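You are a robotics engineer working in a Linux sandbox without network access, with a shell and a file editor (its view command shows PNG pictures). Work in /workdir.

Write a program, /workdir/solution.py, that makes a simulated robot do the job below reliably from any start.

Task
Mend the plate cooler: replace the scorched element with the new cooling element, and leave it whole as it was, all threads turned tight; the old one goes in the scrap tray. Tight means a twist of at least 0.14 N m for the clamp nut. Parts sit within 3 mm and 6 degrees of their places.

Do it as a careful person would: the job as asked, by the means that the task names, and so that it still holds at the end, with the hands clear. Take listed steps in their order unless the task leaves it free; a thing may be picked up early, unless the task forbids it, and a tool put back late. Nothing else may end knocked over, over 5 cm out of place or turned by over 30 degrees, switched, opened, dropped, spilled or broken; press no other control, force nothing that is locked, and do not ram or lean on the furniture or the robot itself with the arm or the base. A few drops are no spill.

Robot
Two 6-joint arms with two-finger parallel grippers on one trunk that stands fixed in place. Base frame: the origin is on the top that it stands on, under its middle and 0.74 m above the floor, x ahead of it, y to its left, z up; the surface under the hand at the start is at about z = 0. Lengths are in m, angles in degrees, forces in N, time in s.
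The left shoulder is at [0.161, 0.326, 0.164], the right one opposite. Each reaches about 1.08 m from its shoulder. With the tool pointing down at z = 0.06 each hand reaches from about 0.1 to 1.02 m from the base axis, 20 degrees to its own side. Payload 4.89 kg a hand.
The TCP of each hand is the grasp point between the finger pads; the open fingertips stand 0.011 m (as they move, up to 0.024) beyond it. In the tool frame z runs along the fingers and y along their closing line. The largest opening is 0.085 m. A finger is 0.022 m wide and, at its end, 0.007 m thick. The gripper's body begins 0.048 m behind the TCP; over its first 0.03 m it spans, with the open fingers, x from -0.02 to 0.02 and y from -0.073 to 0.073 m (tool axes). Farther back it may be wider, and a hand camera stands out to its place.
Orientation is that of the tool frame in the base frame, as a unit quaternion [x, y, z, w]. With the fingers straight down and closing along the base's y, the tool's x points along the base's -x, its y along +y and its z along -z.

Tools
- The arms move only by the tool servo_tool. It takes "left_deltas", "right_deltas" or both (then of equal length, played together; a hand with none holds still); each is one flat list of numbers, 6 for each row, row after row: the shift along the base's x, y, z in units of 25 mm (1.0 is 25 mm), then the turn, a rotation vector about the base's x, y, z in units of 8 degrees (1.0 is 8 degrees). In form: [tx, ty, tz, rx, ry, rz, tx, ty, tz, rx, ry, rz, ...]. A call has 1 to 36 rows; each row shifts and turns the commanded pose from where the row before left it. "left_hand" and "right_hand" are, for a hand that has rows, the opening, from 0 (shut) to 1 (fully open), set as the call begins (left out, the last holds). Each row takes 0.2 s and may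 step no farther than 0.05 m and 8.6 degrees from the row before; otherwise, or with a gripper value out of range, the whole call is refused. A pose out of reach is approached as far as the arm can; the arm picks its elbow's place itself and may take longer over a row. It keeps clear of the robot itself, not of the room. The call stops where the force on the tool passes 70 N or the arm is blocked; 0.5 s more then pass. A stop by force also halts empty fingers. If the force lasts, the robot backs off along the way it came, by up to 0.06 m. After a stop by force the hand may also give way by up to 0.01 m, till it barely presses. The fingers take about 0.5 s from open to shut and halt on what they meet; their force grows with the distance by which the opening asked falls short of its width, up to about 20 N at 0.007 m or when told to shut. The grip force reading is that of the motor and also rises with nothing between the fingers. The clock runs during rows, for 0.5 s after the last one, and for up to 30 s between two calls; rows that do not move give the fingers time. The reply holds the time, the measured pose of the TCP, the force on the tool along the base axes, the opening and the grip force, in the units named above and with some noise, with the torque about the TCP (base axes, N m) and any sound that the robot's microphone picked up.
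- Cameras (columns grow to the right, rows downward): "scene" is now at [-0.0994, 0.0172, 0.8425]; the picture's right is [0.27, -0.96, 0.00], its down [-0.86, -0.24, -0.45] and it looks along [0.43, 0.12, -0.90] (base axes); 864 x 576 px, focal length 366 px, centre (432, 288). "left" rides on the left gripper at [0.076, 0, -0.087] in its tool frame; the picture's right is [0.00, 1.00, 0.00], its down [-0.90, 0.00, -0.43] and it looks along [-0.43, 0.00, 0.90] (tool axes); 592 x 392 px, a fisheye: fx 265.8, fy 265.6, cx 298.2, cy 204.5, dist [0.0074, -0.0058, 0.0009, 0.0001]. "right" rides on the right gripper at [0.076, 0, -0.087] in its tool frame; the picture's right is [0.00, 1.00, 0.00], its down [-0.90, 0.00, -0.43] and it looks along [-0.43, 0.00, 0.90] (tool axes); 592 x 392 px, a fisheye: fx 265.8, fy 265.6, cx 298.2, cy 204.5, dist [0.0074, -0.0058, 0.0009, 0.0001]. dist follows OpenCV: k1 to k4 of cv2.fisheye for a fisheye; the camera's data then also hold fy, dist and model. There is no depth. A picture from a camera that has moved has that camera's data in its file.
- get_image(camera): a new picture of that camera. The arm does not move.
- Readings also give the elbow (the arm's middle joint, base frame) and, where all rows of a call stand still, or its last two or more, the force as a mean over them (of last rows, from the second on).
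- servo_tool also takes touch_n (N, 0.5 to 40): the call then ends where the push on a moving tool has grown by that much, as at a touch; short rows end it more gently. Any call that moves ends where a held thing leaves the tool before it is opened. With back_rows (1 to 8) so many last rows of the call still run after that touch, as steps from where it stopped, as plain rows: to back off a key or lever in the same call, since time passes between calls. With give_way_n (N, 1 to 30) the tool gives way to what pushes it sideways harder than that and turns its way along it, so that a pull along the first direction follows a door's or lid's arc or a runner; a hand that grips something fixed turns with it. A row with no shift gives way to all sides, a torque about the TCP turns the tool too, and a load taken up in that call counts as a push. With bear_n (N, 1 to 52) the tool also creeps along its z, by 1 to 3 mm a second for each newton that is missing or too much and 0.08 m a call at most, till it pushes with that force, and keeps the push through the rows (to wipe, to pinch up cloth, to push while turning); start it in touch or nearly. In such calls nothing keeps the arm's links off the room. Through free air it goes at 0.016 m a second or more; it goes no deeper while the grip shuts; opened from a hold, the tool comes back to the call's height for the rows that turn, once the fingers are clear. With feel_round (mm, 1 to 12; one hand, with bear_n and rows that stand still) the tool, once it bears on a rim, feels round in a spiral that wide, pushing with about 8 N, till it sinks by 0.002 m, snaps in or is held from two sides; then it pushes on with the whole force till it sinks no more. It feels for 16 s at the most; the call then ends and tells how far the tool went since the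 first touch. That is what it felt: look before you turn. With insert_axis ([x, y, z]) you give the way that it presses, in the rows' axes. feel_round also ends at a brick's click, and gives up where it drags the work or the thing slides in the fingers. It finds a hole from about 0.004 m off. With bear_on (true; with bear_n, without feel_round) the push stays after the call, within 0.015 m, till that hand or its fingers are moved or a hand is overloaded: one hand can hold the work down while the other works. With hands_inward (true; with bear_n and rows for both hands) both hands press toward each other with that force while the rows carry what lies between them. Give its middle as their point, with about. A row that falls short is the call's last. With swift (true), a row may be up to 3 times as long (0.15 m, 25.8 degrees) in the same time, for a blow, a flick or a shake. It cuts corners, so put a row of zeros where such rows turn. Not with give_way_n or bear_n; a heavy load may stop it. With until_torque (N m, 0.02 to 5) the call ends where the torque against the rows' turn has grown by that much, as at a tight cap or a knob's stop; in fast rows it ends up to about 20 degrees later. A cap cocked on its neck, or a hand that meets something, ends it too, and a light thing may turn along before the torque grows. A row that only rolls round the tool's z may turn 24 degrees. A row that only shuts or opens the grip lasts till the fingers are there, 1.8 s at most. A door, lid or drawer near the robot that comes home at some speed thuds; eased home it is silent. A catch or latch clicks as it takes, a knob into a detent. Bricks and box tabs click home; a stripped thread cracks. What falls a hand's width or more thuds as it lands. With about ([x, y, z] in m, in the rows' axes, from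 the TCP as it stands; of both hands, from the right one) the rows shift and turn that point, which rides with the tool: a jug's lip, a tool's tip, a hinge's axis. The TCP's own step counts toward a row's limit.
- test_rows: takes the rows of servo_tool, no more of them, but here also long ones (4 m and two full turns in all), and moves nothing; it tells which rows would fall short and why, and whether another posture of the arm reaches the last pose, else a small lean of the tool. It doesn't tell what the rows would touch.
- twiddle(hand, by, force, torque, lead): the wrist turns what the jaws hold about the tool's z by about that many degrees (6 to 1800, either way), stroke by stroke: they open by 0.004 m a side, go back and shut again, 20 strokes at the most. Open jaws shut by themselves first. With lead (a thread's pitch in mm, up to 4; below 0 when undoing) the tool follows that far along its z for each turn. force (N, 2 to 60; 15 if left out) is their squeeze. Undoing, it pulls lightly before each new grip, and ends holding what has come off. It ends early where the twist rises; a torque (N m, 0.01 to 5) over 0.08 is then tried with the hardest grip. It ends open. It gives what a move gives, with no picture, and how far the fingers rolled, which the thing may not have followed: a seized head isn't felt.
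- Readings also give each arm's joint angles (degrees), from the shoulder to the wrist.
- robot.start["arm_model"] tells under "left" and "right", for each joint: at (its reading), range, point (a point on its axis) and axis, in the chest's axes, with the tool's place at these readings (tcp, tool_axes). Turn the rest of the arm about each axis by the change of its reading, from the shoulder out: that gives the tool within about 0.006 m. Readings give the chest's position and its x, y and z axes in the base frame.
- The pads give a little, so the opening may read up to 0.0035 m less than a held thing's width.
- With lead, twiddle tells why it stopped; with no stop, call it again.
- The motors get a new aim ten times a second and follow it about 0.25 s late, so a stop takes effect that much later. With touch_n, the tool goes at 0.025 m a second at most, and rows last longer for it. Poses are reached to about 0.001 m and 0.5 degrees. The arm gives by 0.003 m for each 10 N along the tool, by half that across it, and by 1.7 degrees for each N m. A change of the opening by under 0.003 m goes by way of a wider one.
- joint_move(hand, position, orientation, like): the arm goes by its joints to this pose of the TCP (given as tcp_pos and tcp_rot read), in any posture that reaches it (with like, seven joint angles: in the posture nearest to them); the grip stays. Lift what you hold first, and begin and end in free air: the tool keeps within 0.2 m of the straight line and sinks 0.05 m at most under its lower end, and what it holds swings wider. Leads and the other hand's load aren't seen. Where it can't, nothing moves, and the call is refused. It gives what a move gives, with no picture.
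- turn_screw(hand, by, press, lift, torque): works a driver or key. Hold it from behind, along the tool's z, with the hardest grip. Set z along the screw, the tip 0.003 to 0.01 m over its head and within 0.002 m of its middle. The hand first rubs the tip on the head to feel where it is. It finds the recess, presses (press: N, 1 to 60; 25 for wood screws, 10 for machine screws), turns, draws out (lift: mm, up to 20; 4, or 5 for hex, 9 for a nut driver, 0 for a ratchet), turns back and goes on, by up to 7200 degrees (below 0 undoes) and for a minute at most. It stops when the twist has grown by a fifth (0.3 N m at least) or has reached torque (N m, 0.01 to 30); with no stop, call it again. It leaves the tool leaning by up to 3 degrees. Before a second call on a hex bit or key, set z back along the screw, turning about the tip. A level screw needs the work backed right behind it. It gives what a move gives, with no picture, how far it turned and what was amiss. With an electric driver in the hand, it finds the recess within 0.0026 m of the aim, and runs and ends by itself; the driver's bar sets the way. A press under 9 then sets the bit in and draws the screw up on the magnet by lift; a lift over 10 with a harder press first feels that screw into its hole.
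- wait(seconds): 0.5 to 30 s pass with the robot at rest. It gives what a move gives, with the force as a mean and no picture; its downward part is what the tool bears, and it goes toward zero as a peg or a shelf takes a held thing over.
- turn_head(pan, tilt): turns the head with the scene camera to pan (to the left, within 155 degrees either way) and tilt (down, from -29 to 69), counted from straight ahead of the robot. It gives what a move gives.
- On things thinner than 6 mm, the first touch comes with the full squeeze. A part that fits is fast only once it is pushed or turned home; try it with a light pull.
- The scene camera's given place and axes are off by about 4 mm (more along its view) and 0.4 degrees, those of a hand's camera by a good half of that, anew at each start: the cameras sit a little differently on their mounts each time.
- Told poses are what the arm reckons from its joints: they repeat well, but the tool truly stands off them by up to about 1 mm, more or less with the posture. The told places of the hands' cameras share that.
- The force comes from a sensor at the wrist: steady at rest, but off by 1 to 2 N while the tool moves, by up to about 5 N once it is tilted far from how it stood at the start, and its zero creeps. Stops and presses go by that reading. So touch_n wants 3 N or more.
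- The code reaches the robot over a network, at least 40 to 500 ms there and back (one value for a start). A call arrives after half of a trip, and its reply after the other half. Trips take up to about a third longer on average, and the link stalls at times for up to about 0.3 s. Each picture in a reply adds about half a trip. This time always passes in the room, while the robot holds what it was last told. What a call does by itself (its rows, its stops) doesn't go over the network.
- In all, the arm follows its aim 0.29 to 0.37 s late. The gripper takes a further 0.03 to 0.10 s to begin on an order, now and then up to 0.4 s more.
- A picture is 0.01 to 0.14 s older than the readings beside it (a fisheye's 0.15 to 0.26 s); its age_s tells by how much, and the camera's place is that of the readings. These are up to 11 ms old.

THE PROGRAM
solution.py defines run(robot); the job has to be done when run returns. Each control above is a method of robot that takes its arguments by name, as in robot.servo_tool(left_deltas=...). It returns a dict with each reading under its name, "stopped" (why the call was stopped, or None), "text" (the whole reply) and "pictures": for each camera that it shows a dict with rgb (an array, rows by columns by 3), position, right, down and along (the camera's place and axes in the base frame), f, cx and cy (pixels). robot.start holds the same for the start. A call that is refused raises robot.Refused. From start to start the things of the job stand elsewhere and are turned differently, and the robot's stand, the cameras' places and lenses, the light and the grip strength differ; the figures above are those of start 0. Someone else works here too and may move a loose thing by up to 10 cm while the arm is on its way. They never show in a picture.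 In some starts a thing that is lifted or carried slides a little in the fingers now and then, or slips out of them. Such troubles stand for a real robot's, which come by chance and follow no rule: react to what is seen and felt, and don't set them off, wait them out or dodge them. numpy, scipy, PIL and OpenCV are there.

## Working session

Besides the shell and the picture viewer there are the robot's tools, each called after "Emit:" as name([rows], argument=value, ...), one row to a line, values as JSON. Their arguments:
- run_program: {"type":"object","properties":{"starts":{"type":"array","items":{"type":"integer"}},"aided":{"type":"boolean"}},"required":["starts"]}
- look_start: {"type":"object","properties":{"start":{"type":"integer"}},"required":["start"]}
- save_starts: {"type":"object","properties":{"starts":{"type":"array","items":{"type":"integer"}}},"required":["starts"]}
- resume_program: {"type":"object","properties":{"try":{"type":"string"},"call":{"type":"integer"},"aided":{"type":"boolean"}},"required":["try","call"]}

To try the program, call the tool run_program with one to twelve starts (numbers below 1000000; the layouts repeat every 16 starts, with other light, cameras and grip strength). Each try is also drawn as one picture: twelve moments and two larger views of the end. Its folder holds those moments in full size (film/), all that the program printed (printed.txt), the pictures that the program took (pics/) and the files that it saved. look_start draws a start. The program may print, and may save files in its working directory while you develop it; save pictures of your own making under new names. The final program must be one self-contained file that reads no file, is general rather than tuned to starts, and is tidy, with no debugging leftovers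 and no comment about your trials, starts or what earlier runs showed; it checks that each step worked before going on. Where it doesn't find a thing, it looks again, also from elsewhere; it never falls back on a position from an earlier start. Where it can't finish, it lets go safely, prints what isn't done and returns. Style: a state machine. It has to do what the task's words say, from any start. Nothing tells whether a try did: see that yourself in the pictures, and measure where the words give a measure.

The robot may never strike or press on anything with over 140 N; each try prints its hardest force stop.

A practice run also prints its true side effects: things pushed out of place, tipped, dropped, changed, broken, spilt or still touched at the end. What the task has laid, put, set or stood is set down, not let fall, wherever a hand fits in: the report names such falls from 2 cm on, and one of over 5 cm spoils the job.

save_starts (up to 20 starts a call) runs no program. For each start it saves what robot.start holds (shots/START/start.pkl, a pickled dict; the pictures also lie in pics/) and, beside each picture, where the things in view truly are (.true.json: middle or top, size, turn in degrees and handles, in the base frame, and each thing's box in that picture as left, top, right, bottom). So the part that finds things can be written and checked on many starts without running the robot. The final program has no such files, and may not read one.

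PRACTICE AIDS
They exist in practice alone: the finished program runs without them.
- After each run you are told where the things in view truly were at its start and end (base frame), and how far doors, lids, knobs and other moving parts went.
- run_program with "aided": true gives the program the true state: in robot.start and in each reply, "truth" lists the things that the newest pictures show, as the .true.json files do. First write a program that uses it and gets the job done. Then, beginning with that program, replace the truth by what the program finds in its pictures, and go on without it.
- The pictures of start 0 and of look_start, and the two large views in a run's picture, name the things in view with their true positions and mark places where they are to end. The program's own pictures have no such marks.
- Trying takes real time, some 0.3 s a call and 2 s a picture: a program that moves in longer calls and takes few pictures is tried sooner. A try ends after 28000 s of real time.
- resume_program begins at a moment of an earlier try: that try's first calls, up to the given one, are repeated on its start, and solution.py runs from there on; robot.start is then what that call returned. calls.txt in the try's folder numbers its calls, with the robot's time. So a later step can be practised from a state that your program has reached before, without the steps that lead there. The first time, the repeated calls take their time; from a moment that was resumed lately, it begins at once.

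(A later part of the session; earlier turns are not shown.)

Emit:
run_program(starts=[200,201,202,203,204,205,206,207,208,209,210,211], aided=false)

```text
start 200: the program ran to its end; ended at 1034 s after 607 calls; force stops 0; side effects: none; picture: runs/021_start200/film.png
truly, at the start (base frame, m): cooling element middle [0.265, 0.36, 0.022], turned -90.0 degrees; heat sink middle [0.3, 0.17, 0.053], turned -90.0 degrees; square fan middle [0.3, 0.17, 0.075], turned -90.0 degrees; filter guard middle [0.3, 0.17, 0.09], turned -90.0 degrees; stud collar middle [0.325, 0.195, 0.1], turned -90.0 degrees; clamp nut middle [0.325, 0.195, 0.113], turned -90.0 degrees; clamp nut middle [0.275, 0.145, 0.113], turned -90.0 degrees; scrap tray top [0.27, -0.05, 0.015], turned 90.0 degrees; grey work sock middle [0.391, 0.701, 0.003], its own corners (two of the hem, then the upper outer ends) [[0.575, 0.649, 0.006], [0.391, 0.79, 0.001], [0.189, 0.693, 0.002], [0.227, 0.622, 0.005]], the middle of its top edge [0.413, 0.689, 0.002], 100% lying open; cold plate middle [0.3, 0.17, 0.062], turned -90.0 degrees; cooler leaflet middle [0.615, 0.17, 0.133], turned -90.0 degrees; beige project board middle [0.34, 0.17, 0.01], turned -90.0 degrees; scrap tray middle [0.27, -0.05, 0.02], turned -90.0 degrees; grey work sock middle [0.391, 0.826, 0.003], its own corners (two of the hem, then the upper outer ends) [[0.575, 0.774, 0.006], [0.391, 0.915, 0.001], [0.189, 0.818, 0.002], [0.227, 0.747, 0.005]], the middle of its top edge [0.413, 0.814, 0.002], 100% lying open
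truly, at the end (base frame, m): cooling element middle [0.3, 0.17, 0.039], turned -91.0 degrees; heat sink middle [0.299, 0.17, 0.054], turned -90.0 degrees; square fan middle [0.299, 0.169, 0.075], turned -91.0 degrees; filter guard middle [0.299, 0.169, 0.09], turned -91.0 degrees; stud collar middle [0.324, 0.194, 0.1], turned -69.0 degrees; stud collar middle [0.273, 0.144, 0.1], turned -41.0 degrees; clamp nut middle [0.325, 0.195, 0.113], turned -61.0 degrees; clamp nut middle [0.275, 0.145, 0.113], turned 14.0 degrees; scorched element middle [0.271, -0.05, 0.017], turned -90.0 degrees; scrap tray top [0.27, -0.05, 0.015], turned 90.0 degrees; scrap tray middle [0.27, -0.05, 0.02], turned -90.0 degrees; cold plate middle [0.3, 0.17, 0.062], turned -91.0 degrees; beige project board middle [0.34, 0.17, 0.01], turned -90.0 degrees; orange t-shirt middle [0.363, -0.357, 0.048], its own corners (two of the hem, then the upper outer ends) [[0.354, -0.263, 0.007], [0.382, -0.368, 0.006], [0.233, -0.277, 0.016], [0.422, -0.288, 0.005]], the middle of its top edge [0.33, -0.468, 0.009], 12% lying open; cooler leaflet middle [0.615, 0.17, 0.133], turned -90.0 degrees
clamp nut: aside
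clamp nut: aside
collar: aside
collar: aside
guard: aside
fan: aside
heat sink: aside
scorched element: tray
new element: fitted
heat sink: fitted
fan: fitted
guard: fitted
Trying again: the fingers did not meet the collar.
collar: fitted
collar: fitted
clamp nut: fitted
clamp nut: fitted
The cooler is mended.

start 201: the program ran to its end; ended at 1036 s after 563 calls; force stops 0; side effects: none; picture: runs/021_start201/film.png
truly, at the start (base frame, m): cooling element middle [0.265, 0.36, 0.022], turned -90.0 degrees; heat sink middle [0.3, 0.17, 0.053], turned -90.0 degrees; square fan middle [0.3, 0.17, 0.075], turned -90.0 degrees; filter guard middle [0.3, 0.17, 0.09], turned -90.0 degrees; stud collar middle [0.325, 0.195, 0.1], turned -90.0 degrees; stud collar middle [0.275, 0.145, 0.1], turned -90.0 degrees; clamp nut middle [0.325, 0.195, 0.113], turned -90.0 degrees; clamp nut middle [0.275, 0.145, 0.113], turned -90.0 degrees; scrap tray top [0.27, -0.05, 0.015], turned 90.0 degrees; scrap tray middle [0.27, -0.05, 0.02], turned -90.0 degrees; cold plate middle [0.3, 0.17, 0.062], turned -90.0 degrees; cooler leaflet middle [0.615, 0.17, 0.133], turned -90.0 degrees; beige project board middle [0.34, 0.17, 0.01], turned -90.0 degrees; grey work sock middle [0.391, 0.701, 0.003], its own corners (two of the hem, then the upper outer ends) [[0.575, 0.649, 0.006], [0.391, 0.79, 0.001], [0.189, 0.693, 0.002], [0.227, 0.622, 0.005]], the middle of its top edge [0.413, 0.689, 0.002], 100% lying open
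truly, at the end (base frame, m): cooling element middle [0.3, 0.17, 0.039], turned -90.0 degrees; heat sink middle [0.3, 0.17, 0.053], turned -89.0 degrees; square fan middle [0.301, 0.17, 0.075], turned -89.0 degrees; filter guard middle [0.301, 0.17, 0.09], turned -89.0 degrees; stud collar middle [0.325, 0.196, 0.099], turned -61.0 degrees; stud collar middle [0.275, 0.145, 0.1], turned 2.0 degrees; clamp nut middle [0.325, 0.195, 0.112], turned 111.0 degrees; clamp nut middle [0.275, 0.144, 0.113], turned -52.0 degrees; scorched element middle [0.271, -0.05, 0.017], turned -90.0 degrees; scrap tray top [0.27, -0.05, 0.015], turned 90.0 degrees; scrap tray middle [0.27, -0.05, 0.02], turned -90.0 degrees; cold plate middle [0.3, 0.17, 0.062], turned -90.0 degrees; beige project board middle [0.34, 0.17, 0.01], turned -90.0 degrees; orange t-shirt middle [0.363, -0.357, 0.048], its own corners (two of the hem, then the upper outer ends) [[0.354, -0.263, 0.007], [0.382, -0.368, 0.006], [0.233, -0.277, 0.016], [0.422, -0.288, 0.005]], the middle of its top edge [0.33, -0.468, 0.009], 12% lying open; cooler leaflet middle [0.615, 0.17, 0.133], turned -90.0 degrees
clamp nut: aside
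clamp nut: aside
collar: aside
collar: aside
guard: aside
fan: aside
heat sink: aside
scorched element: tray
new element: fitted
heat sink: fitted
fan: fitted
guard: fitted
collar: fitted
collar: fitted
clamp nut: fitted
clamp nut: fitted
The cooler is mended.

start 202: the program ran to its end; ended at 1083 s after 588 calls; force stops 0; side effects: none; picture: runs/021_start202/film.png
truly, at the start (base frame, m): cooling element middle [0.265, 0.36, 0.022], turned -90.0 degrees; heat sink middle [0.3, 0.17, 0.053], turned -90.0 degrees; square fan middle [0.3, 0.17, 0.075], turned -90.0 degrees; filter guard middle [0.3, 0.17, 0.09], turned -90.0 degrees; stud collar middle [0.325, 0.195, 0.1], turned -90.0 degrees; stud collar middle [0.275, 0.145, 0.1], turned -90.0 degrees; clamp nut middle [0.325, 0.195, 0.113], turned -90.0 degrees; clamp nut middle [0.275, 0.145, 0.113], turned -90.0 degrees; scrap tray top [0.27, -0.05, 0.015], turned 90.0 degrees; scrap tray middle [0.27, -0.05, 0.02], turned -90.0 degrees; cold plate middle [0.3, 0.17, 0.062], turned -90.0 degrees; cooler leaflet middle [0.615, 0.17, 0.133], turned -90.0 degrees; beige project board middle [0.34, 0.17, 0.01], turned -90.0 degrees; grey work sock middle [0.391, 0.701, 0.003], its own corners (two of the hem, then the upper outer ends) [[0.575, 0.649, 0.006], [0.391, 0.79, 0.001], [0.189, 0.693, 0.002], [0.227, 0.622, 0.005]], the middle of its top edge [0.413, 0.689, 0.002], 100% lying open; grey work sock middle [0.391, 0.826, 0.003], its own corners (two of the hem, then the upper outer ends) [[0.575, 0.774, 0.006], [0.391, 0.915, 0.001], [0.189, 0.818, 0.002], [0.227, 0.747, 0.005]], the middle of its top edge [0.413, 0.814, 0.002], 100% lying open
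truly, at the end (base frame, m): cooling element middle [0.299, 0.17, 0.039], turned -91.0 degrees; heat sink middle [0.3, 0.17, 0.054], turned -91.0 degrees; square fan middle [0.299, 0.17, 0.075], turned -91.0 degrees; filter guard middle [0.299, 0.17, 0.09], turned -90.0 degrees; stud collar middle [0.324, 0.195, 0.1], turned -91.0 degrees; stud collar middle [0.274, 0.145, 0.1], turned -53.0 degrees; clamp nut middle [0.325, 0.195, 0.113], turned -103.0 degrees; clamp nut middle [0.274, 0.145, 0.113], turned 13.0 degrees; scorched element middle [0.27, -0.05, 0.017], turned -90.0 degrees; scrap tray top [0.27, -0.05, 0.015], turned 90.0 degrees; scrap tray middle [0.27, -0.05, 0.02], turned -90.0 degrees; cold plate middle [0.3, 0.17, 0.062], turned -91.0 degrees; beige project board middle [0.34, 0.17, 0.01], turned -90.0 degrees; orange t-shirt middle [0.363, -0.357, 0.048], its own corners (two of the hem, then the upper outer ends) [[0.354, -0.263, 0.007], [0.382, -0.368, 0.006], [0.233, -0.277, 0.016], [0.422, -0.288, 0.005]], the middle of its top edge [0.33, -0.468, 0.009], 12% lying open; cooler leaflet middle [0.615, 0.17, 0.133], turned -90.0 degrees
clamp nut: aside
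clamp nut: aside
collar: aside
collar: aside
guard: aside
fan: aside
heat sink: aside
scorched element: tray
new element: fitted
heat sink: fitted
fan: fitted
guard: fitted
Trying again: the fingers did not meet the collar.
collar: fitted
collar: fitted
clamp nut: fitted
clamp nut: fitted
The cooler is mended.

start 203: the program ran to its end; ended at 1250 s after 616 calls; force stops 0; side effects: none; picture: runs/021_start203/film.png
truly, at the start (base frame, m): cooling element middle [0.265, 0.36, 0.022], turned -90.0 degrees; heat sink middle [0.3, 0.17, 0.053], turned -90.0 degrees; square fan middle [0.3, 0.17, 0.075], turned -90.0 degrees; filter guard middle [0.3, 0.17, 0.09], turned -90.0 degrees; stud collar middle [0.325, 0.195, 0.1], turned -90.0 degrees; stud collar middle [0.275, 0.145, 0.1], turned -90.0 degrees; clamp nut middle [0.325, 0.195, 0.113], turned -90.0 degrees; clamp nut middle [0.275, 0.145, 0.113], turned -90.0 degrees; scrap tray top [0.27, -0.05, 0.015], turned 90.0 degrees; cooler leaflet middle [0.615, 0.17, 0.133], turned -90.0 degrees; beige project board middle [0.34, 0.17, 0.01], turned -90.0 degrees; cold plate middle [0.3, 0.17, 0.062], turned -90.0 degrees; grey work sock middle [0.391, 0.701, 0.003], its own corners (two of the hem, then the upper outer ends) [[0.575, 0.649, 0.006], [0.391, 0.79, 0.001], [0.189, 0.693, 0.002], [0.227, 0.622, 0.005]], the middle of its top edge [0.413, 0.689, 0.002], 100% lying open; scrap tray middle [0.27, -0.05, 0.02], turned -90.0 degrees
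truly, at the end (base frame, m): cooling element middle [0.301, 0.169, 0.039], turned -91.0 degrees; heat sink middle [0.301, 0.169, 0.054], turned -91.0 degrees; square fan middle [0.3, 0.169, 0.075], turned -91.0 degrees; filter guard middle [0.3, 0.169, 0.09], turned -91.0 degrees; stud collar middle [0.325, 0.193, 0.1], turned -85.0 degrees; stud collar middle [0.274, 0.144, 0.1], turned -53.0 degrees; clamp nut middle [0.326, 0.194, 0.113], turned -97.0 degrees; clamp nut middle [0.275, 0.144, 0.113], turned -31.0 degrees; scorched element middle [0.271, -0.051, 0.017], turned -90.0 degrees; scrap tray top [0.27, -0.05, 0.015], turned 90.0 degrees; scrap tray middle [0.27, -0.05, 0.02], turned -90.0 degrees; cold plate middle [0.301, 0.169, 0.062], turned -91.0 degrees; beige project board middle [0.341, 0.169, 0.01], turned -90.0 degrees; orange t-shirt middle [0.363, -0.357, 0.048], its own corners (two of the hem, then the upper outer ends) [[0.354, -0.263, 0.007], [0.382, -0.368, 0.006], [0.233, -0.277, 0.016], [0.422, -0.288, 0.005]], the middle of its top edge [0.33, -0.468, 0.009], 12% lying open; cooler leaflet middle [0.615, 0.17, 0.133], turned -90.0 degrees
clamp nut: aside
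clamp nut: aside
collar: aside
collar: aside
guard: aside
fan: aside
heat sink: aside
scorched element: tray
new element: fitted
Trying again: the heat sink has slid in the fingers.
heat sink: fitted
fan: fitted
guard: fitted
collar: fitted
collar: fitted
clamp nut: fitted
clamp nut: fitted
The cooler is mended.

start 204: the program ran to its end; ended at 1244 s after 559 calls; force stops 0; side effects: none; picture: runs/021_start204/film.png
truly, at the start (base frame, m): cooling element middle [0.265, 0.36, 0.022], turned -90.0 degrees; heat sink middle [0.3, 0.17, 0.053], turned -90.0 degrees; square fan middle [0.3, 0.17, 0.075], turned -90.0 degrees; filter guard middle [0.3, 0.17, 0.09], turned -90.0 degrees; stud collar middle [0.325, 0.195, 0.1], turned -90.0 degrees; stud collar middle [0.275, 0.145, 0.1], turned -90.0 degrees; clamp nut middle [0.325, 0.195, 0.113], turned -90.0 degrees; clamp nut middle [0.275, 0.145, 0.113], turned -90.0 degrees; scrap tray top [0.27, -0.05, 0.015], turned 90.0 degrees; cold plate middle [0.3, 0.17, 0.062], turned -90.0 degrees; scrap tray middle [0.27, -0.05, 0.02], turned -90.0 degrees; beige project board middle [0.34, 0.17, 0.01], turned -90.0 degrees; cooler leaflet middle [0.615, 0.17, 0.133], turned -90.0 degrees; grey work sock middle [0.391, 0.701, 0.003], its own corners (two of the hem, then the upper outer ends) [[0.575, 0.649, 0.006], [0.391, 0.79, 0.001], [0.189, 0.693, 0.002], [0.227, 0.622, 0.005]], the middle of its top edge [0.413, 0.689, 0.002], 100% lying open; grey work sock middle [0.391, 0.826, 0.003], its own corners (two of the hem, then the upper outer ends) [[0.575, 0.774, 0.006], [0.391, 0.915, 0.001], [0.189, 0.818, 0.002], [0.227, 0.747, 0.005]], the middle of its top edge [0.413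, 0.814, 0.002], 100% lying open
truly, at the end (base frame, m): cooling element middle [0.3, 0.17, 0.039], turned -91.0 degrees; heat sink middle [0.3, 0.17, 0.054], turned -91.0 degrees; square fan middle [0.3, 0.17, 0.075], turned -91.0 degrees; filter guard middle [0.3, 0.17, 0.09], turned -91.0 degrees; stud collar middle [0.325, 0.194, 0.1], turned -56.0 degrees; stud collar middle [0.274, 0.145, 0.1], turned -61.0 degrees; clamp nut middle [0.326, 0.195, 0.113], turned -58.0 degrees; clamp nut middle [0.275, 0.145, 0.113], turned 13.0 degrees; scorched element middle [0.271, -0.05, 0.017], turned -90.0 degrees; scrap tray top [0.27, -0.05, 0.015], turned 90.0 degrees; scrap tray middle [0.27, -0.05, 0.02], turned -90.0 degrees; cold plate middle [0.3, 0.17, 0.062], turned -91.0 degrees; beige project board middle [0.34, 0.17, 0.01], turned -90.0 degrees; orange t-shirt middle [0.363, -0.357, 0.048], its own corners (two of the hem, then the upper outer ends) [[0.354, -0.263, 0.007], [0.382, -0.368, 0.006], [0.233, -0.277, 0.016], [0.422, -0.288, 0.005]], the middle of its top edge [0.33, -0.468, 0.009], 12% lying open; cooler leaflet middle [0.615, 0.17, 0.133], turned -90.0 degrees
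clamp nut: aside
clamp nut: aside
collar: aside
collar: aside
guard: aside
fan: aside
heat sink: aside
scorched element: tray
new element: fitted
heat sink: fitted
fan: fitted
guard: fitted
collar: fitted
collar: fitted
clamp nut: fitted
clamp nut: fitted
The cooler is mended.

start 205: the program ran to its end; ended at 1126 s after 592 calls; force stops 0; side effects: none; picture: runs/021_start205/film.png
truly, at the start (base frame, m): cooling element middle [0.265, 0.36, 0.022], turned -90.0 degrees; heat sink middle [0.3, 0.17, 0.053], turned -90.0 degrees; square fan middle [0.3, 0.17, 0.075], turned -90.0 degrees; filter guard middle [0.3, 0.17, 0.09], turned -90.0 degrees; stud collar middle [0.325, 0.195, 0.1], turned -90.0 degrees; stud collar middle [0.275, 0.145, 0.1], turned -90.0 degrees; clamp nut middle [0.325, 0.195, 0.113], turned -90.0 degrees; clamp nut middle [0.275, 0.145, 0.113], turned -90.0 degrees; scrap tray top [0.27, -0.05, 0.015], turned 90.0 degrees; cooler leaflet middle [0.615, 0.17, 0.133], turned -90.0 degrees; scrap tray middle [0.27, -0.05, 0.02], turned -90.0 degrees; beige project board middle [0.34, 0.17, 0.01], turned -90.0 degrees; cold plate middle [0.3, 0.17, 0.062], turned -90.0 degrees; grey work sock middle [0.391, 0.701, 0.003], its own corners (two of the hem, then the upper outer ends) [[0.575, 0.649, 0.006], [0.391, 0.79, 0.001], [0.189, 0.693, 0.002], [0.227, 0.622, 0.005]], the middle of its top edge [0.413, 0.689, 0.002], 100% lying open
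truly, at the end (base frame, m): cooling element middle [0.3, 0.17, 0.039], turned -90.0 degrees; heat sink middle [0.299, 0.17, 0.054], turned -90.0 degrees; square fan middle [0.3, 0.17, 0.075], turned -90.0 degrees; filter guard middle [0.3, 0.17, 0.09], turned -90.0 degrees; stud collar middle [0.325, 0.195, 0.1], turned -46.0 degrees; stud collar middle [0.274, 0.145, 0.1], turned -126.0 degrees; clamp nut middle [0.325, 0.195, 0.113], turned -128.0 degrees; clamp nut middle [0.275, 0.145, 0.113], turned 15.0 degrees; scorched element middle [0.27, -0.049, 0.017], turned -90.0 degrees; scrap tray top [0.27, -0.05, 0.015], turned 90.0 degrees; scrap tray middle [0.27, -0.05, 0.02], turned -90.0 degrees; cold plate middle [0.3, 0.17, 0.062], turned -90.0 degrees; beige project board middle [0.34, 0.17, 0.01], turned -90.0 degrees; orange t-shirt middle [0.363, -0.357, 0.048], its own corners (two of the hem, then the upper outer ends) [[0.354, -0.263, 0.007], [0.382, -0.368, 0.006], [0.233, -0.277, 0.016], [0.422, -0.288, 0.005]], the middle of its top edge [0.33, -0.468, 0.009], 12% lying open; cooler leaflet middle [0.615, 0.17, 0.133], turned -90.0 degrees
clamp nut: aside
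clamp nut: aside
collar: aside
collar: aside
guard: aside
fan: aside
heat sink: aside
scorched element: tray
new element: fitted
heat sink: fitted
fan: fitted
guard: fitted
collar: fitted
Trying again: the fingers did not meet the collar.
collar: fitted
clamp nut: fitted
clamp nut: fitted
The cooler is mended.

start 206: the program ran to its end; ended at 1115 s after 573 calls; force stops 0; side effects: none; picture: runs/021_start206/film.png
truly, at the start (base frame, m): cooling element middle [0.265, 0.36, 0.022], turned -90.0 degrees; heat sink middle [0.3, 0.17, 0.053], turned -90.0 degrees; square fan middle [0.3, 0.17, 0.075], turned -90.0 degrees; filter guard middle [0.3, 0.17, 0.09], turned -90.0 degrees; stud collar middle [0.325, 0.195, 0.1], turned -90.0 degrees; stud collar middle [0.275, 0.145, 0.1], turned -90.0 degrees; clamp nut middle [0.325, 0.195, 0.113], turned -90.0 degrees; clamp nut middle [0.275, 0.145, 0.113], turned -90.0 degrees; scrap tray top [0.27, -0.05, 0.015], turned 90.0 degrees; cold plate middle [0.3, 0.17, 0.062], turned -90.0 degrees; scrap tray middle [0.27, -0.05, 0.02], turned -90.0 degrees; beige project board middle [0.34, 0.17, 0.01], turned -90.0 degrees; cooler leaflet middle [0.615, 0.17, 0.133], turned -90.0 degrees; grey work sock middle [0.391, 0.701, 0.003], its own corners (two of the hem, then the upper outer ends) [[0.575, 0.649, 0.006], [0.391, 0.79, 0.001], [0.189, 0.693, 0.002], [0.227, 0.622, 0.005]], the middle of its top edge [0.413, 0.689, 0.002], 100% lying open
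truly, at the end (base frame, m): cooling element middle [0.301, 0.169, 0.039], turned -89.0 degrees; heat sink middle [0.301, 0.169, 0.053], turned -90.0 degrees; square fan middle [0.301, 0.17, 0.075], turned -89.0 degrees; filter guard middle [0.301, 0.17, 0.09], turned -89.0 degrees; stud collar middle [0.325, 0.196, 0.099], turned -60.0 degrees; stud collar middle [0.275, 0.144, 0.1], turned 109.0 degrees; clamp nut middle [0.325, 0.195, 0.112], turned 59.0 degrees; clamp nut middle [0.276, 0.144, 0.113], turned 16.0 degrees; scorched element middle [0.271, -0.05, 0.017], turned -90.0 degrees; scrap tray top [0.27, -0.05, 0.015], turned 90.0 degrees; scrap tray middle [0.27, -0.05, 0.02], turned -90.0 degrees; cold plate middle [0.301, 0.17, 0.062], turned -90.0 degrees; beige project board middle [0.341, 0.17, 0.01], turned -90.0 degrees; orange t-shirt middle [0.363, -0.357, 0.048], its own corners (two of the hem, then the upper outer ends) [[0.354, -0.263, 0.007], [0.382, -0.368, 0.006], [0.233, -0.277, 0.016], [0.422, -0.288, 0.005]], the middle of its top edge [0.33, -0.468, 0.009], 12% lying open; cooler leaflet middle [0.615, 0.17, 0.133], turned -90.0 degrees
clamp nut: aside
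clamp nut: aside
collar: aside
collar: aside
guard: aside
fan: aside
heat sink: aside
scorched element: tray
new element: fitted
heat sink: fitted
fan: fitted
guard: fitted
collar: fitted
collar: fitted
clamp nut: fitted
clamp nut: fitted
The cooler is mended.

start 207: the program ran to its end; ended at 1224 s after 591 calls; force stops 0; side effects: none; picture: runs/021_start207/film.png
truly, at the start (base frame, m): cooling element middle [0.265, 0.36, 0.022], turned -90.0 degrees; heat sink middle [0.3, 0.17, 0.053], turned -90.0 degrees; square fan middle [0.3, 0.17, 0.075], turned -90.0 degrees; filter guard middle [0.3, 0.17, 0.09], turned -90.0 degrees; stud collar middle [0.325, 0.195, 0.1], turned -90.0 degrees; stud collar middle [0.275, 0.145, 0.1], turned -90.0 degrees; clamp nut middle [0.325, 0.195, 0.113], turned -90.0 degrees; clamp nut middle [0.275, 0.145, 0.113], turned -90.0 degrees; scrap tray top [0.27, -0.05, 0.015], turned 90.0 degrees; cooler leaflet middle [0.615, 0.17, 0.133], turned -90.0 degrees; grey work sock middle [0.391, 0.701, 0.003], its own corners (two of the hem, then the upper outer ends) [[0.575, 0.649, 0.006], [0.391, 0.79, 0.001], [0.189, 0.693, 0.002], [0.227, 0.622, 0.005]], the middle of its top edge [0.413, 0.689, 0.002], 100% lying open; beige project board middle [0.34, 0.17, 0.01], turned -90.0 degrees; cold plate middle [0.3, 0.17, 0.062], turned -90.0 degrees; scrap tray middle [0.27, -0.05, 0.02], turned -90.0 degrees; yellow duster middle [0.066, 0.671, 0.02], its own corners [[0.154, 0.72, 0.009], [-0.013, 0.765, 0.006], [-0.025, 0.604, 0.005], [0.156, 0.61, 0.005]], 32% lying open; grey work sock middle [0.391, 0.826, 0.003], its own corners (two of the hem, then the upper outer ends) [[0.575, 0.774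, 0.006], [0.391, 0.915, 0.001], [0.189, 0.818, 0.002], [0.227, 0.747, 0.005]], the middle of its top edge [0.413, 0.814, 0.002], 100% lying open
truly, at the end (base frame, m): cooling element middle [0.301, 0.17, 0.039], turned -91.0 degrees; heat sink middle [0.301, 0.17, 0.054], turned -91.0 degrees; square fan middle [0.3, 0.17, 0.075], turned -91.0 degrees; filter guard middle [0.3, 0.17, 0.09], turned -91.0 degrees; stud collar middle [0.325, 0.194, 0.1], turned -58.0 degrees; stud collar middle [0.274, 0.144, 0.1], turned -41.0 degrees; clamp nut middle [0.326, 0.195, 0.113], turned -161.0 degrees; clamp nut middle [0.275, 0.145, 0.113], turned 12.0 degrees; scorched element middle [0.271, -0.05, 0.017], turned -90.0 degrees; scrap tray top [0.27, -0.05, 0.015], turned 90.0 degrees; scrap tray middle [0.27, -0.05, 0.02], turned -90.0 degrees; cold plate middle [0.301, 0.17, 0.062], turned -91.0 degrees; beige project board middle [0.341, 0.17, 0.01], turned -90.0 degrees; orange t-shirt middle [0.363, -0.357, 0.048], its own corners (two of the hem, then the upper outer ends) [[0.354, -0.263, 0.007], [0.382, -0.368, 0.006], [0.233, -0.277, 0.016], [0.422, -0.288, 0.005]], the middle of its top edge [0.33, -0.468, 0.009], 12% lying open; cooler leaflet middle [0.615, 0.17, 0.133], turned -90.0 degrees
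clamp nut: aside
clamp nut: aside
collar: aside
collar: aside
guard: aside
fan: aside
heat sink: aside
scorched element: tray
new element: fitted
Trying again: the fingers met something on their way round the heat sink.
heat sink: fitted
fan: fitted
guard: fitted
collar: fitted
collar: fitted
clamp nut: fitted
clamp nut: fitted
The cooler is mended.

start 208: the program ran to its end; ended at 1012 s after 597 calls; force stops 0; side effects: none; picture: runs/021_start208/film.png
truly, at the start (base frame, m): cooling element middle [0.265, 0.36, 0.022], turned -90.0 degrees; heat sink middle [0.3, 0.17, 0.053], turned -90.0 degrees; square fan middle [0.3, 0.17, 0.075], turned -90.0 degrees; filter guard middle [0.3, 0.17, 0.09], turned -90.0 degrees; stud collar middle [0.325, 0.195, 0.1], turned -90.0 degrees; stud collar middle [0.275, 0.145, 0.1], turned -90.0 degrees; clamp nut middle [0.325, 0.195, 0.113], turned -90.0 degrees; clamp nut middle [0.275, 0.145, 0.113], turned -90.0 degrees; scrap tray top [0.27, -0.05, 0.015], turned 90.0 degrees; cold plate middle [0.3, 0.17, 0.062], turned -90.0 degrees; scrap tray middle [0.27, -0.05, 0.02], turned -90.0 degrees; beige project board middle [0.34, 0.17, 0.01], turned -90.0 degrees; cooler leaflet middle [0.614, 0.18, 0.133], turned -90.0 degrees; grey work sock middle [0.391, 0.701, 0.003], its own corners (two of the hem, then the upper outer ends) [[0.575, 0.649, 0.006], [0.391, 0.79, 0.001], [0.189, 0.693, 0.002], [0.227, 0.622, 0.005]], the middle of its top edge [0.413, 0.689, 0.002], 100% lying open
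truly, at the end (base frame, m): cooling element middle [0.3, 0.171, 0.039], turned -90.0 degrees; heat sink middle [0.3, 0.171, 0.054], turned -89.0 degrees; square fan middle [0.3, 0.171, 0.075], turned -90.0 degrees; filter guard middle [0.3, 0.171, 0.09], turned -90.0 degrees; stud collar middle [0.325, 0.196, 0.1], turned -58.0 degrees; stud collar middle [0.274, 0.145, 0.1], turned -106.0 degrees; clamp nut middle [0.325, 0.196, 0.113], turned -48.0 degrees; clamp nut middle [0.275, 0.145, 0.113], turned 15.0 degrees; scorched element middle [0.27, -0.048, 0.017], turned -90.0 degrees; scrap tray top [0.27, -0.05, 0.015], turned 90.0 degrees; scrap tray middle [0.27, -0.05, 0.02], turned -90.0 degrees; cold plate middle [0.3, 0.171, 0.062], turned -90.0 degrees; beige project board middle [0.34, 0.171, 0.01], turned -90.0 degrees; orange t-shirt middle [0.363, -0.357, 0.048], its own corners (two of the hem, then the upper outer ends) [[0.354, -0.263, 0.007], [0.382, -0.368, 0.006], [0.233, -0.277, 0.016], [0.422, -0.288, 0.005]], the middle of its top edge [0.33, -0.468, 0.009], 12% lying open; cooler leaflet middle [0.614, 0.18, 0.133], turned -90.0 degrees
clamp nut: aside
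clamp nut: aside
collar: aside
collar: aside
guard: aside
fan: aside
heat sink: aside
scorched element: tray
new element: fitted
heat sink: fitted
fan: fitted
guard: fitted
collar: fitted
Trying again: the fingers did not meet the collar.
collar: fitted
clamp nut: fitted
clamp nut: fitted
The cooler is mended.

start 209: the program ran to its end; ended at 920 s after 562 calls; force stops 0; side effects: none; picture: runs/021_start209/film.png
truly, at the start (base frame, m): cooling element middle [0.265, 0.36, 0.022], turned -90.0 degrees; heat sink middle [0.3, 0.17, 0.053], turned -90.0 degrees; square fan middle [0.3, 0.17, 0.075], turned -90.0 degrees; filter guard middle [0.3, 0.17, 0.09], turned -90.0 degrees; stud collar middle [0.325, 0.195, 0.1], turned -90.0 degrees; stud collar middle [0.275, 0.145, 0.1], turned -90.0 degrees; clamp nut middle [0.325, 0.195, 0.113], turned -90.0 degrees; clamp nut middle [0.275, 0.145, 0.113], turned -90.0 degrees; scrap tray top [0.166, 0.193, 0.013], turned 15.0 degrees; cooler leaflet middle [0.622, 0.192, 0.133], turned -90.0 degrees; beige project board middle [0.34, 0.17, 0.01], turned -90.0 degrees; cold plate middle [0.3, 0.17, 0.062], turned -90.0 degrees; grey work sock middle [0.391, 0.701, 0.003], its own corners (two of the hem, then the upper outer ends) [[0.575, 0.649, 0.006], [0.391, 0.79, 0.001], [0.189, 0.693, 0.002], [0.227, 0.622, 0.005]], the middle of its top edge [0.413, 0.689, 0.002], 100% lying open; scrap tray middle [0.165, 0.193, 0.017], turned -165.0 degrees
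truly, at the end (base frame, m): cooling element middle [0.3, 0.169, 0.039], turned -90.0 degrees; heat sink middle [0.3, 0.17, 0.054], turned -90.0 degrees; square fan middle [0.3, 0.17, 0.075], turned -89.0 degrees; filter guard middle [0.3, 0.17, 0.09], turned -89.0 degrees; stud collar middle [0.325, 0.194, 0.1], turned -54.0 degrees; stud collar middle [0.275, 0.144, 0.1], turned -7.0 degrees; clamp nut middle [0.325, 0.195, 0.113], turned -72.0 degrees; clamp nut middle [0.275, 0.144, 0.113], turned 14.0 degrees; scorched element middle [0.166, 0.193, 0.015], turned -90.0 degrees; scrap tray top [0.166, 0.193, 0.013], turned 15.0 degrees; cold plate middle [0.3, 0.169, 0.062], turned -90.0 degrees; scrap tray middle [0.165, 0.193, 0.017], turned -165.0 degrees; beige project board middle [0.34, 0.17, 0.01], turned -90.0 degrees; cooler leaflet middle [0.622, 0.192, 0.133], turned -90.0 degrees
clamp nut: aside
clamp nut: aside
collar: aside
collar: aside
guard: aside
fan: aside
heat sink: aside
scorched element: tray
new element: fitted
heat sink: fitted
fan: fitted
guard: fitted
collar: fitted
collar: fitted
clamp nut: fitted
clamp nut: fitted
The cooler is mended.

start 210: the program ran to its end; ended at 1196 s after 585 calls; force stops 0; side effects: none; picture: runs/021_start210/film.png
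truly, at the start (base frame, m): cooling element middle [0.265, 0.36, 0.022], turned -90.0 degrees; heat sink middle [0.3, 0.17, 0.053], turned -90.0 degrees; square fan middle [0.3, 0.17, 0.075], turned -90.0 degrees; filter guard middle [0.3, 0.17, 0.09], turned -90.0 degrees; stud collar middle [0.325, 0.195, 0.1], turned -90.0 degrees; stud collar middle [0.275, 0.145, 0.1], turned -90.0 degrees; clamp nut middle [0.325, 0.195, 0.113], turned -90.0 degrees; clamp nut middle [0.275, 0.145, 0.113], turned -90.0 degrees; scrap tray top [0.27, -0.05, 0.015], turned 90.0 degrees; cooler leaflet middle [0.618, 0.157, 0.133], turned -91.0 degrees; grey work sock middle [0.391, 0.701, 0.003], its own corners (two of the hem, then the upper outer ends) [[0.575, 0.649, 0.006], [0.391, 0.79, 0.001], [0.189, 0.693, 0.002], [0.227, 0.622, 0.005]], the middle of its top edge [0.413, 0.689, 0.002], 100% lying open; beige project board middle [0.34, 0.17, 0.01], turned -90.0 degrees; cold plate middle [0.3, 0.17, 0.062], turned -90.0 degrees; scrap tray middle [0.27, -0.05, 0.02], turned -90.0 degrees
truly, at the end (base frame, m): cooling element middle [0.299, 0.17, 0.039], turned -91.0 degrees; heat sink middle [0.299, 0.17, 0.054], turned -91.0 degrees; square fan middle [0.3, 0.17, 0.075], turned -91.0 degrees; filter guard middle [0.299, 0.169, 0.09], turned -90.0 degrees; stud collar middle [0.325, 0.195, 0.1], turned -47.0 degrees; stud collar middle [0.274, 0.145, 0.1], turned -25.0 degrees; clamp nut middle [0.325, 0.195, 0.113], turned -109.0 degrees; clamp nut middle [0.274, 0.145, 0.113], turned -31.0 degrees; scorched element middle [0.27, -0.05, 0.017], turned -90.0 degrees; scrap tray top [0.27, -0.05, 0.015], turned 90.0 degrees; scrap tray middle [0.27, -0.05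, 0.02], turned -90.0 degrees; cold plate middle [0.299, 0.17, 0.062], turned -91.0 degrees; beige project board middle [0.339, 0.17, 0.01], turned -90.0 degrees; orange t-shirt middle [0.363, -0.357, 0.048], its own corners (two of the hem, then the upper outer ends) [[0.354, -0.263, 0.007], [0.382, -0.368, 0.006], [0.233, -0.277, 0.016], [0.422, -0.288, 0.005]], the middle of its top edge [0.33, -0.468, 0.009], 12% lying open; cooler leaflet middle [0.618, 0.157, 0.133], turned -91.0 degrees
clamp nut: aside
clamp nut: aside
collar: aside
collar: aside
guard: aside
fan: aside
heat sink: aside
scorched element: tray
new element: fitted
heat sink: fitted
fan: fitted
guard: fitted
Trying again: the fingers did not meet the collar.
collar: fitted
collar: fitted
clamp nut: fitted
clamp nut: fitted
The cooler is mended.

start 211: the program ran to its end; ended at 1319 s after 627 calls; force stops 0; side effects: none; picture: runs/021_start211/film.png
truly, at the start (base frame, m): cooling element middle [0.265, 0.31, 0.022], turned -90.0 degrees; heat sink middle [0.3, 0.12, 0.053], turned -90.0 degrees; square fan middle [0.3, 0.12, 0.075], turned -90.0 degrees; filter guard middle [0.3, 0.12, 0.09], turned -90.0 degrees; stud collar middle [0.325, 0.145, 0.1], turned -90.0 degrees; stud collar middle [0.275, 0.095, 0.1], turned -90.0 degrees; clamp nut middle [0.325, 0.145, 0.113], turned -90.0 degrees; clamp nut middle [0.275, 0.095, 0.113], turned -90.0 degrees; scrap tray top [0.27, -0.1, 0.015], turned 90.0 degrees; cooler leaflet middle [0.615, 0.12, 0.133], turned -90.0 degrees; grey work sock middle [0.39, 0.651, 0.003], its own corners (two of the hem, then the upper outer ends) [[0.575, 0.599, 0.006], [0.391, 0.74, 0.001], [0.189, 0.643, 0.002], [0.227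, 0.572, 0.005]], the middle of its top edge [0.413, 0.639, 0.002], 100% lying open; beige project board middle [0.34, 0.12, 0.01], turned -90.0 degrees; cold plate middle [0.3, 0.12, 0.062], turned -90.0 degrees; scrap tray middle [0.27, -0.1, 0.02], turned -90.0 degrees; grey work sock middle [0.39, 0.776, 0.003], its own corners (two of the hem, then the upper outer ends) [[0.575, 0.724, 0.006], [0.391, 0.865, 0.001], [0.189, 0.768, 0.002], [0.227, 0.697, 0.005]], the middle of its top edge [0.413, 0.764, 0.002], 100% lying open
truly, at the end (base frame, m): cooling element middle [0.3, 0.12, 0.039], turned -91.0 degrees; heat sink middle [0.3, 0.119, 0.054], turned -91.0 degrees; square fan middle [0.3, 0.12, 0.075], turned -90.0 degrees; filter guard middle [0.3, 0.12, 0.09], turned -91.0 degrees; stud collar middle [0.325, 0.145, 0.1], turned -64.0 degrees; stud collar middle [0.274, 0.096, 0.1], turned -27.0 degrees; clamp nut middle [0.325, 0.145, 0.113], turned -96.0 degrees; clamp nut middle [0.275, 0.095, 0.113], turned -34.0 degrees; scorched element middle [0.27, -0.1, 0.017], turned -90.0 degrees; scrap tray top [0.27, -0.1, 0.015], turned 90.0 degrees; scrap tray middle [0.27, -0.1, 0.02], turned -90.0 degrees; cold plate middle [0.3, 0.12, 0.062], turned -90.0 degrees; beige project board middle [0.34, 0.12, 0.01], turned -90.0 degrees; orange t-shirt middle [0.363, -0.407, 0.048], its own corners (two of the hem, then the upper outer ends) [[0.354, -0.313, 0.007], [0.382, -0.417, 0.006], [0.233, -0.327, 0.016], [0.422, -0.337, 0.005]], the middle of its top edge [0.33, -0.517, 0.009], 12% lying open; cooler leaflet middle [0.615, 0.12, 0.133], turned -90.0 degrees
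clamp nut: aside
clamp nut: aside
collar: aside
collar: aside
guard: aside
fan: aside
Trying again: the heat sink has slipped out of the fingers.
heat sink: aside
scorched element: tray
new element: fitted
heat sink: fitted
Trying again: the fan has slid in the fingers.
Trying again: the fan has slipped out of the fingers.
fan: fitted
guard: fitted
collar: fitted
collar: fitted
clamp nut: fitted
clamp nut: fitted
The cooler is mended.
```

```bash
cd /workdir && ls runs/021_start200 && cat tr.sh rec.sh && head -c 1500 runs/021_start200/calls.txt
```

```text
calls.txt
film
film.png
pics
printed.txt
solution.py
#!/bin/bash
# tr.sh RUN FROM TO : trace lines between two calls
awk -v a=$2 -v b=$3 '/^  #/{n=substr($1,2)+0} n>=a&&n<=b' /workdir/runs/$1/trace.txt | grep -v " 1r d=\[0. 0. 0. 0.\]  p=" | sed 's/servo //; s/stopped in row/STOP/; s/(right hand): the force on the tool changed by as much as was asked.*//; s/  */ /g; s/\[ /[/g' | cut -c1-${4:-170}
#!/bin/bash
# rec.sh RUN : the recovery episodes in short
python - "$@" <<'P'
import sys,re
for run in sys.argv[1:]:
    print('=====',run); on=False; last=''
    for l in open(f'/workdir/runs/{run}/trace.txt'):
        l=l.rstrip()
        if l.startswith('PRINT Trying') or l.startswith('PRINT Stop'): on=True; print(l[6:].replace('Trying again: the ','~')[:110]); continue
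        if l.startswith('PRINT') and re.search(r': (aside|fitted|tray)$',l):
            if on: print('  ok',l[6:])
            on=False
        if not on: continue
        if l.startswith('STATE'): w=l.split(); last=w[1]; print(' ',w[1],w[-2].replace('call=','#'),end=':\n' if 0 else '\n') if w[1]!='x' else 0
        elif ' locate ' in l: print('     loc',l.split('r=')[1][:5],l.split('->')[1][:100] if 'None' in l else l.split('mid')[1])
        elif 'best_grasp' in l and last=='pick_up': print('     ',l.strip()[11:].replace(', ',','))
        elif ' probe ' in l: print('     ',l.strip())
        elif ' pic ' in l and len(l.split())>2 and last=='search': print('      T',' '.join(l.split()[2:])[:150])
P
1 5.5 s servo_tool
2 6.5 s servo_tool
3 9.4 s servo_tool
4 10.6 s turn_head
5 10.6 s get_image
6 14.9 s servo_tool
7 15.8 s servo_tool
8 15.8 s get_image
9 16.0 s get_image
10 17.6 s servo_tool
11 18.5 s servo_tool
12 18.6 s get_image
13 20.8 s servo_tool
14 21.7 s servo_tool
15 21.8 s get_image
16 25.0 s servo_tool
17 25.9 s servo_tool
18 26.0 s get_image
19 27.6 s servo_tool
20 28.5 s servo_tool
21 28.6 s get_image
22 31.8 s servo_tool
23 32.7 s servo_tool
24 32.8 s get_image
25 34.5 s servo_tool
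26 35.5 s servo_tool
27 35.6 s get_image
28 38.8 s servo_tool
29 39.7 s servo_tool
30 39.8 s get_image
31 41.5 s servo_tool
32 42.4 s servo_tool
33 42.5 s get_image
34 45.7 s servo_tool
35 46.6 s servo_tool
36 46.7 s get_image
37 48.3 s servo_tool
38 49.2 s servo_tool
39 49.3 s get_image
40 54.7 s servo_tool
41 55.8 s servo_tool
42 57.6 s servo_tool
43 59.5 s servo_tool
44 60.8 s servo_tool
45 61.7 s servo_tool
46 61.8 s get_image
47 63.8 s servo_tool
48 64.6 s servo_tool
49 64.7 s get_image
50 66.2 s servo_tool
51 67.1 s servo_tool
52 67.2 s get_image
53 69.8 s servo_tool
54 70.7 s servo_tool
55 70.8 s get_image
56 73.4 s servo_tool
57 74.2 s servo_tool
58 74.4 s get_image
59 77.5 s servo_tool
60 78.4 s servo_tool
61 78.5 s get_image
62 80.0 s servo_tool
63 80.9 s servo_tool
64 81.0 s get_image
65 82.2 s servo_tool
66 83.1 s servo_tool
67 83.1 s get_image
68 84.3 s servo_tool
69 85.2 s servo_tool
70 85.3 s get_image
71 93.6 s servo_tool
72 94.5 s servo_tool
73 94.6 s get_image
74 
```

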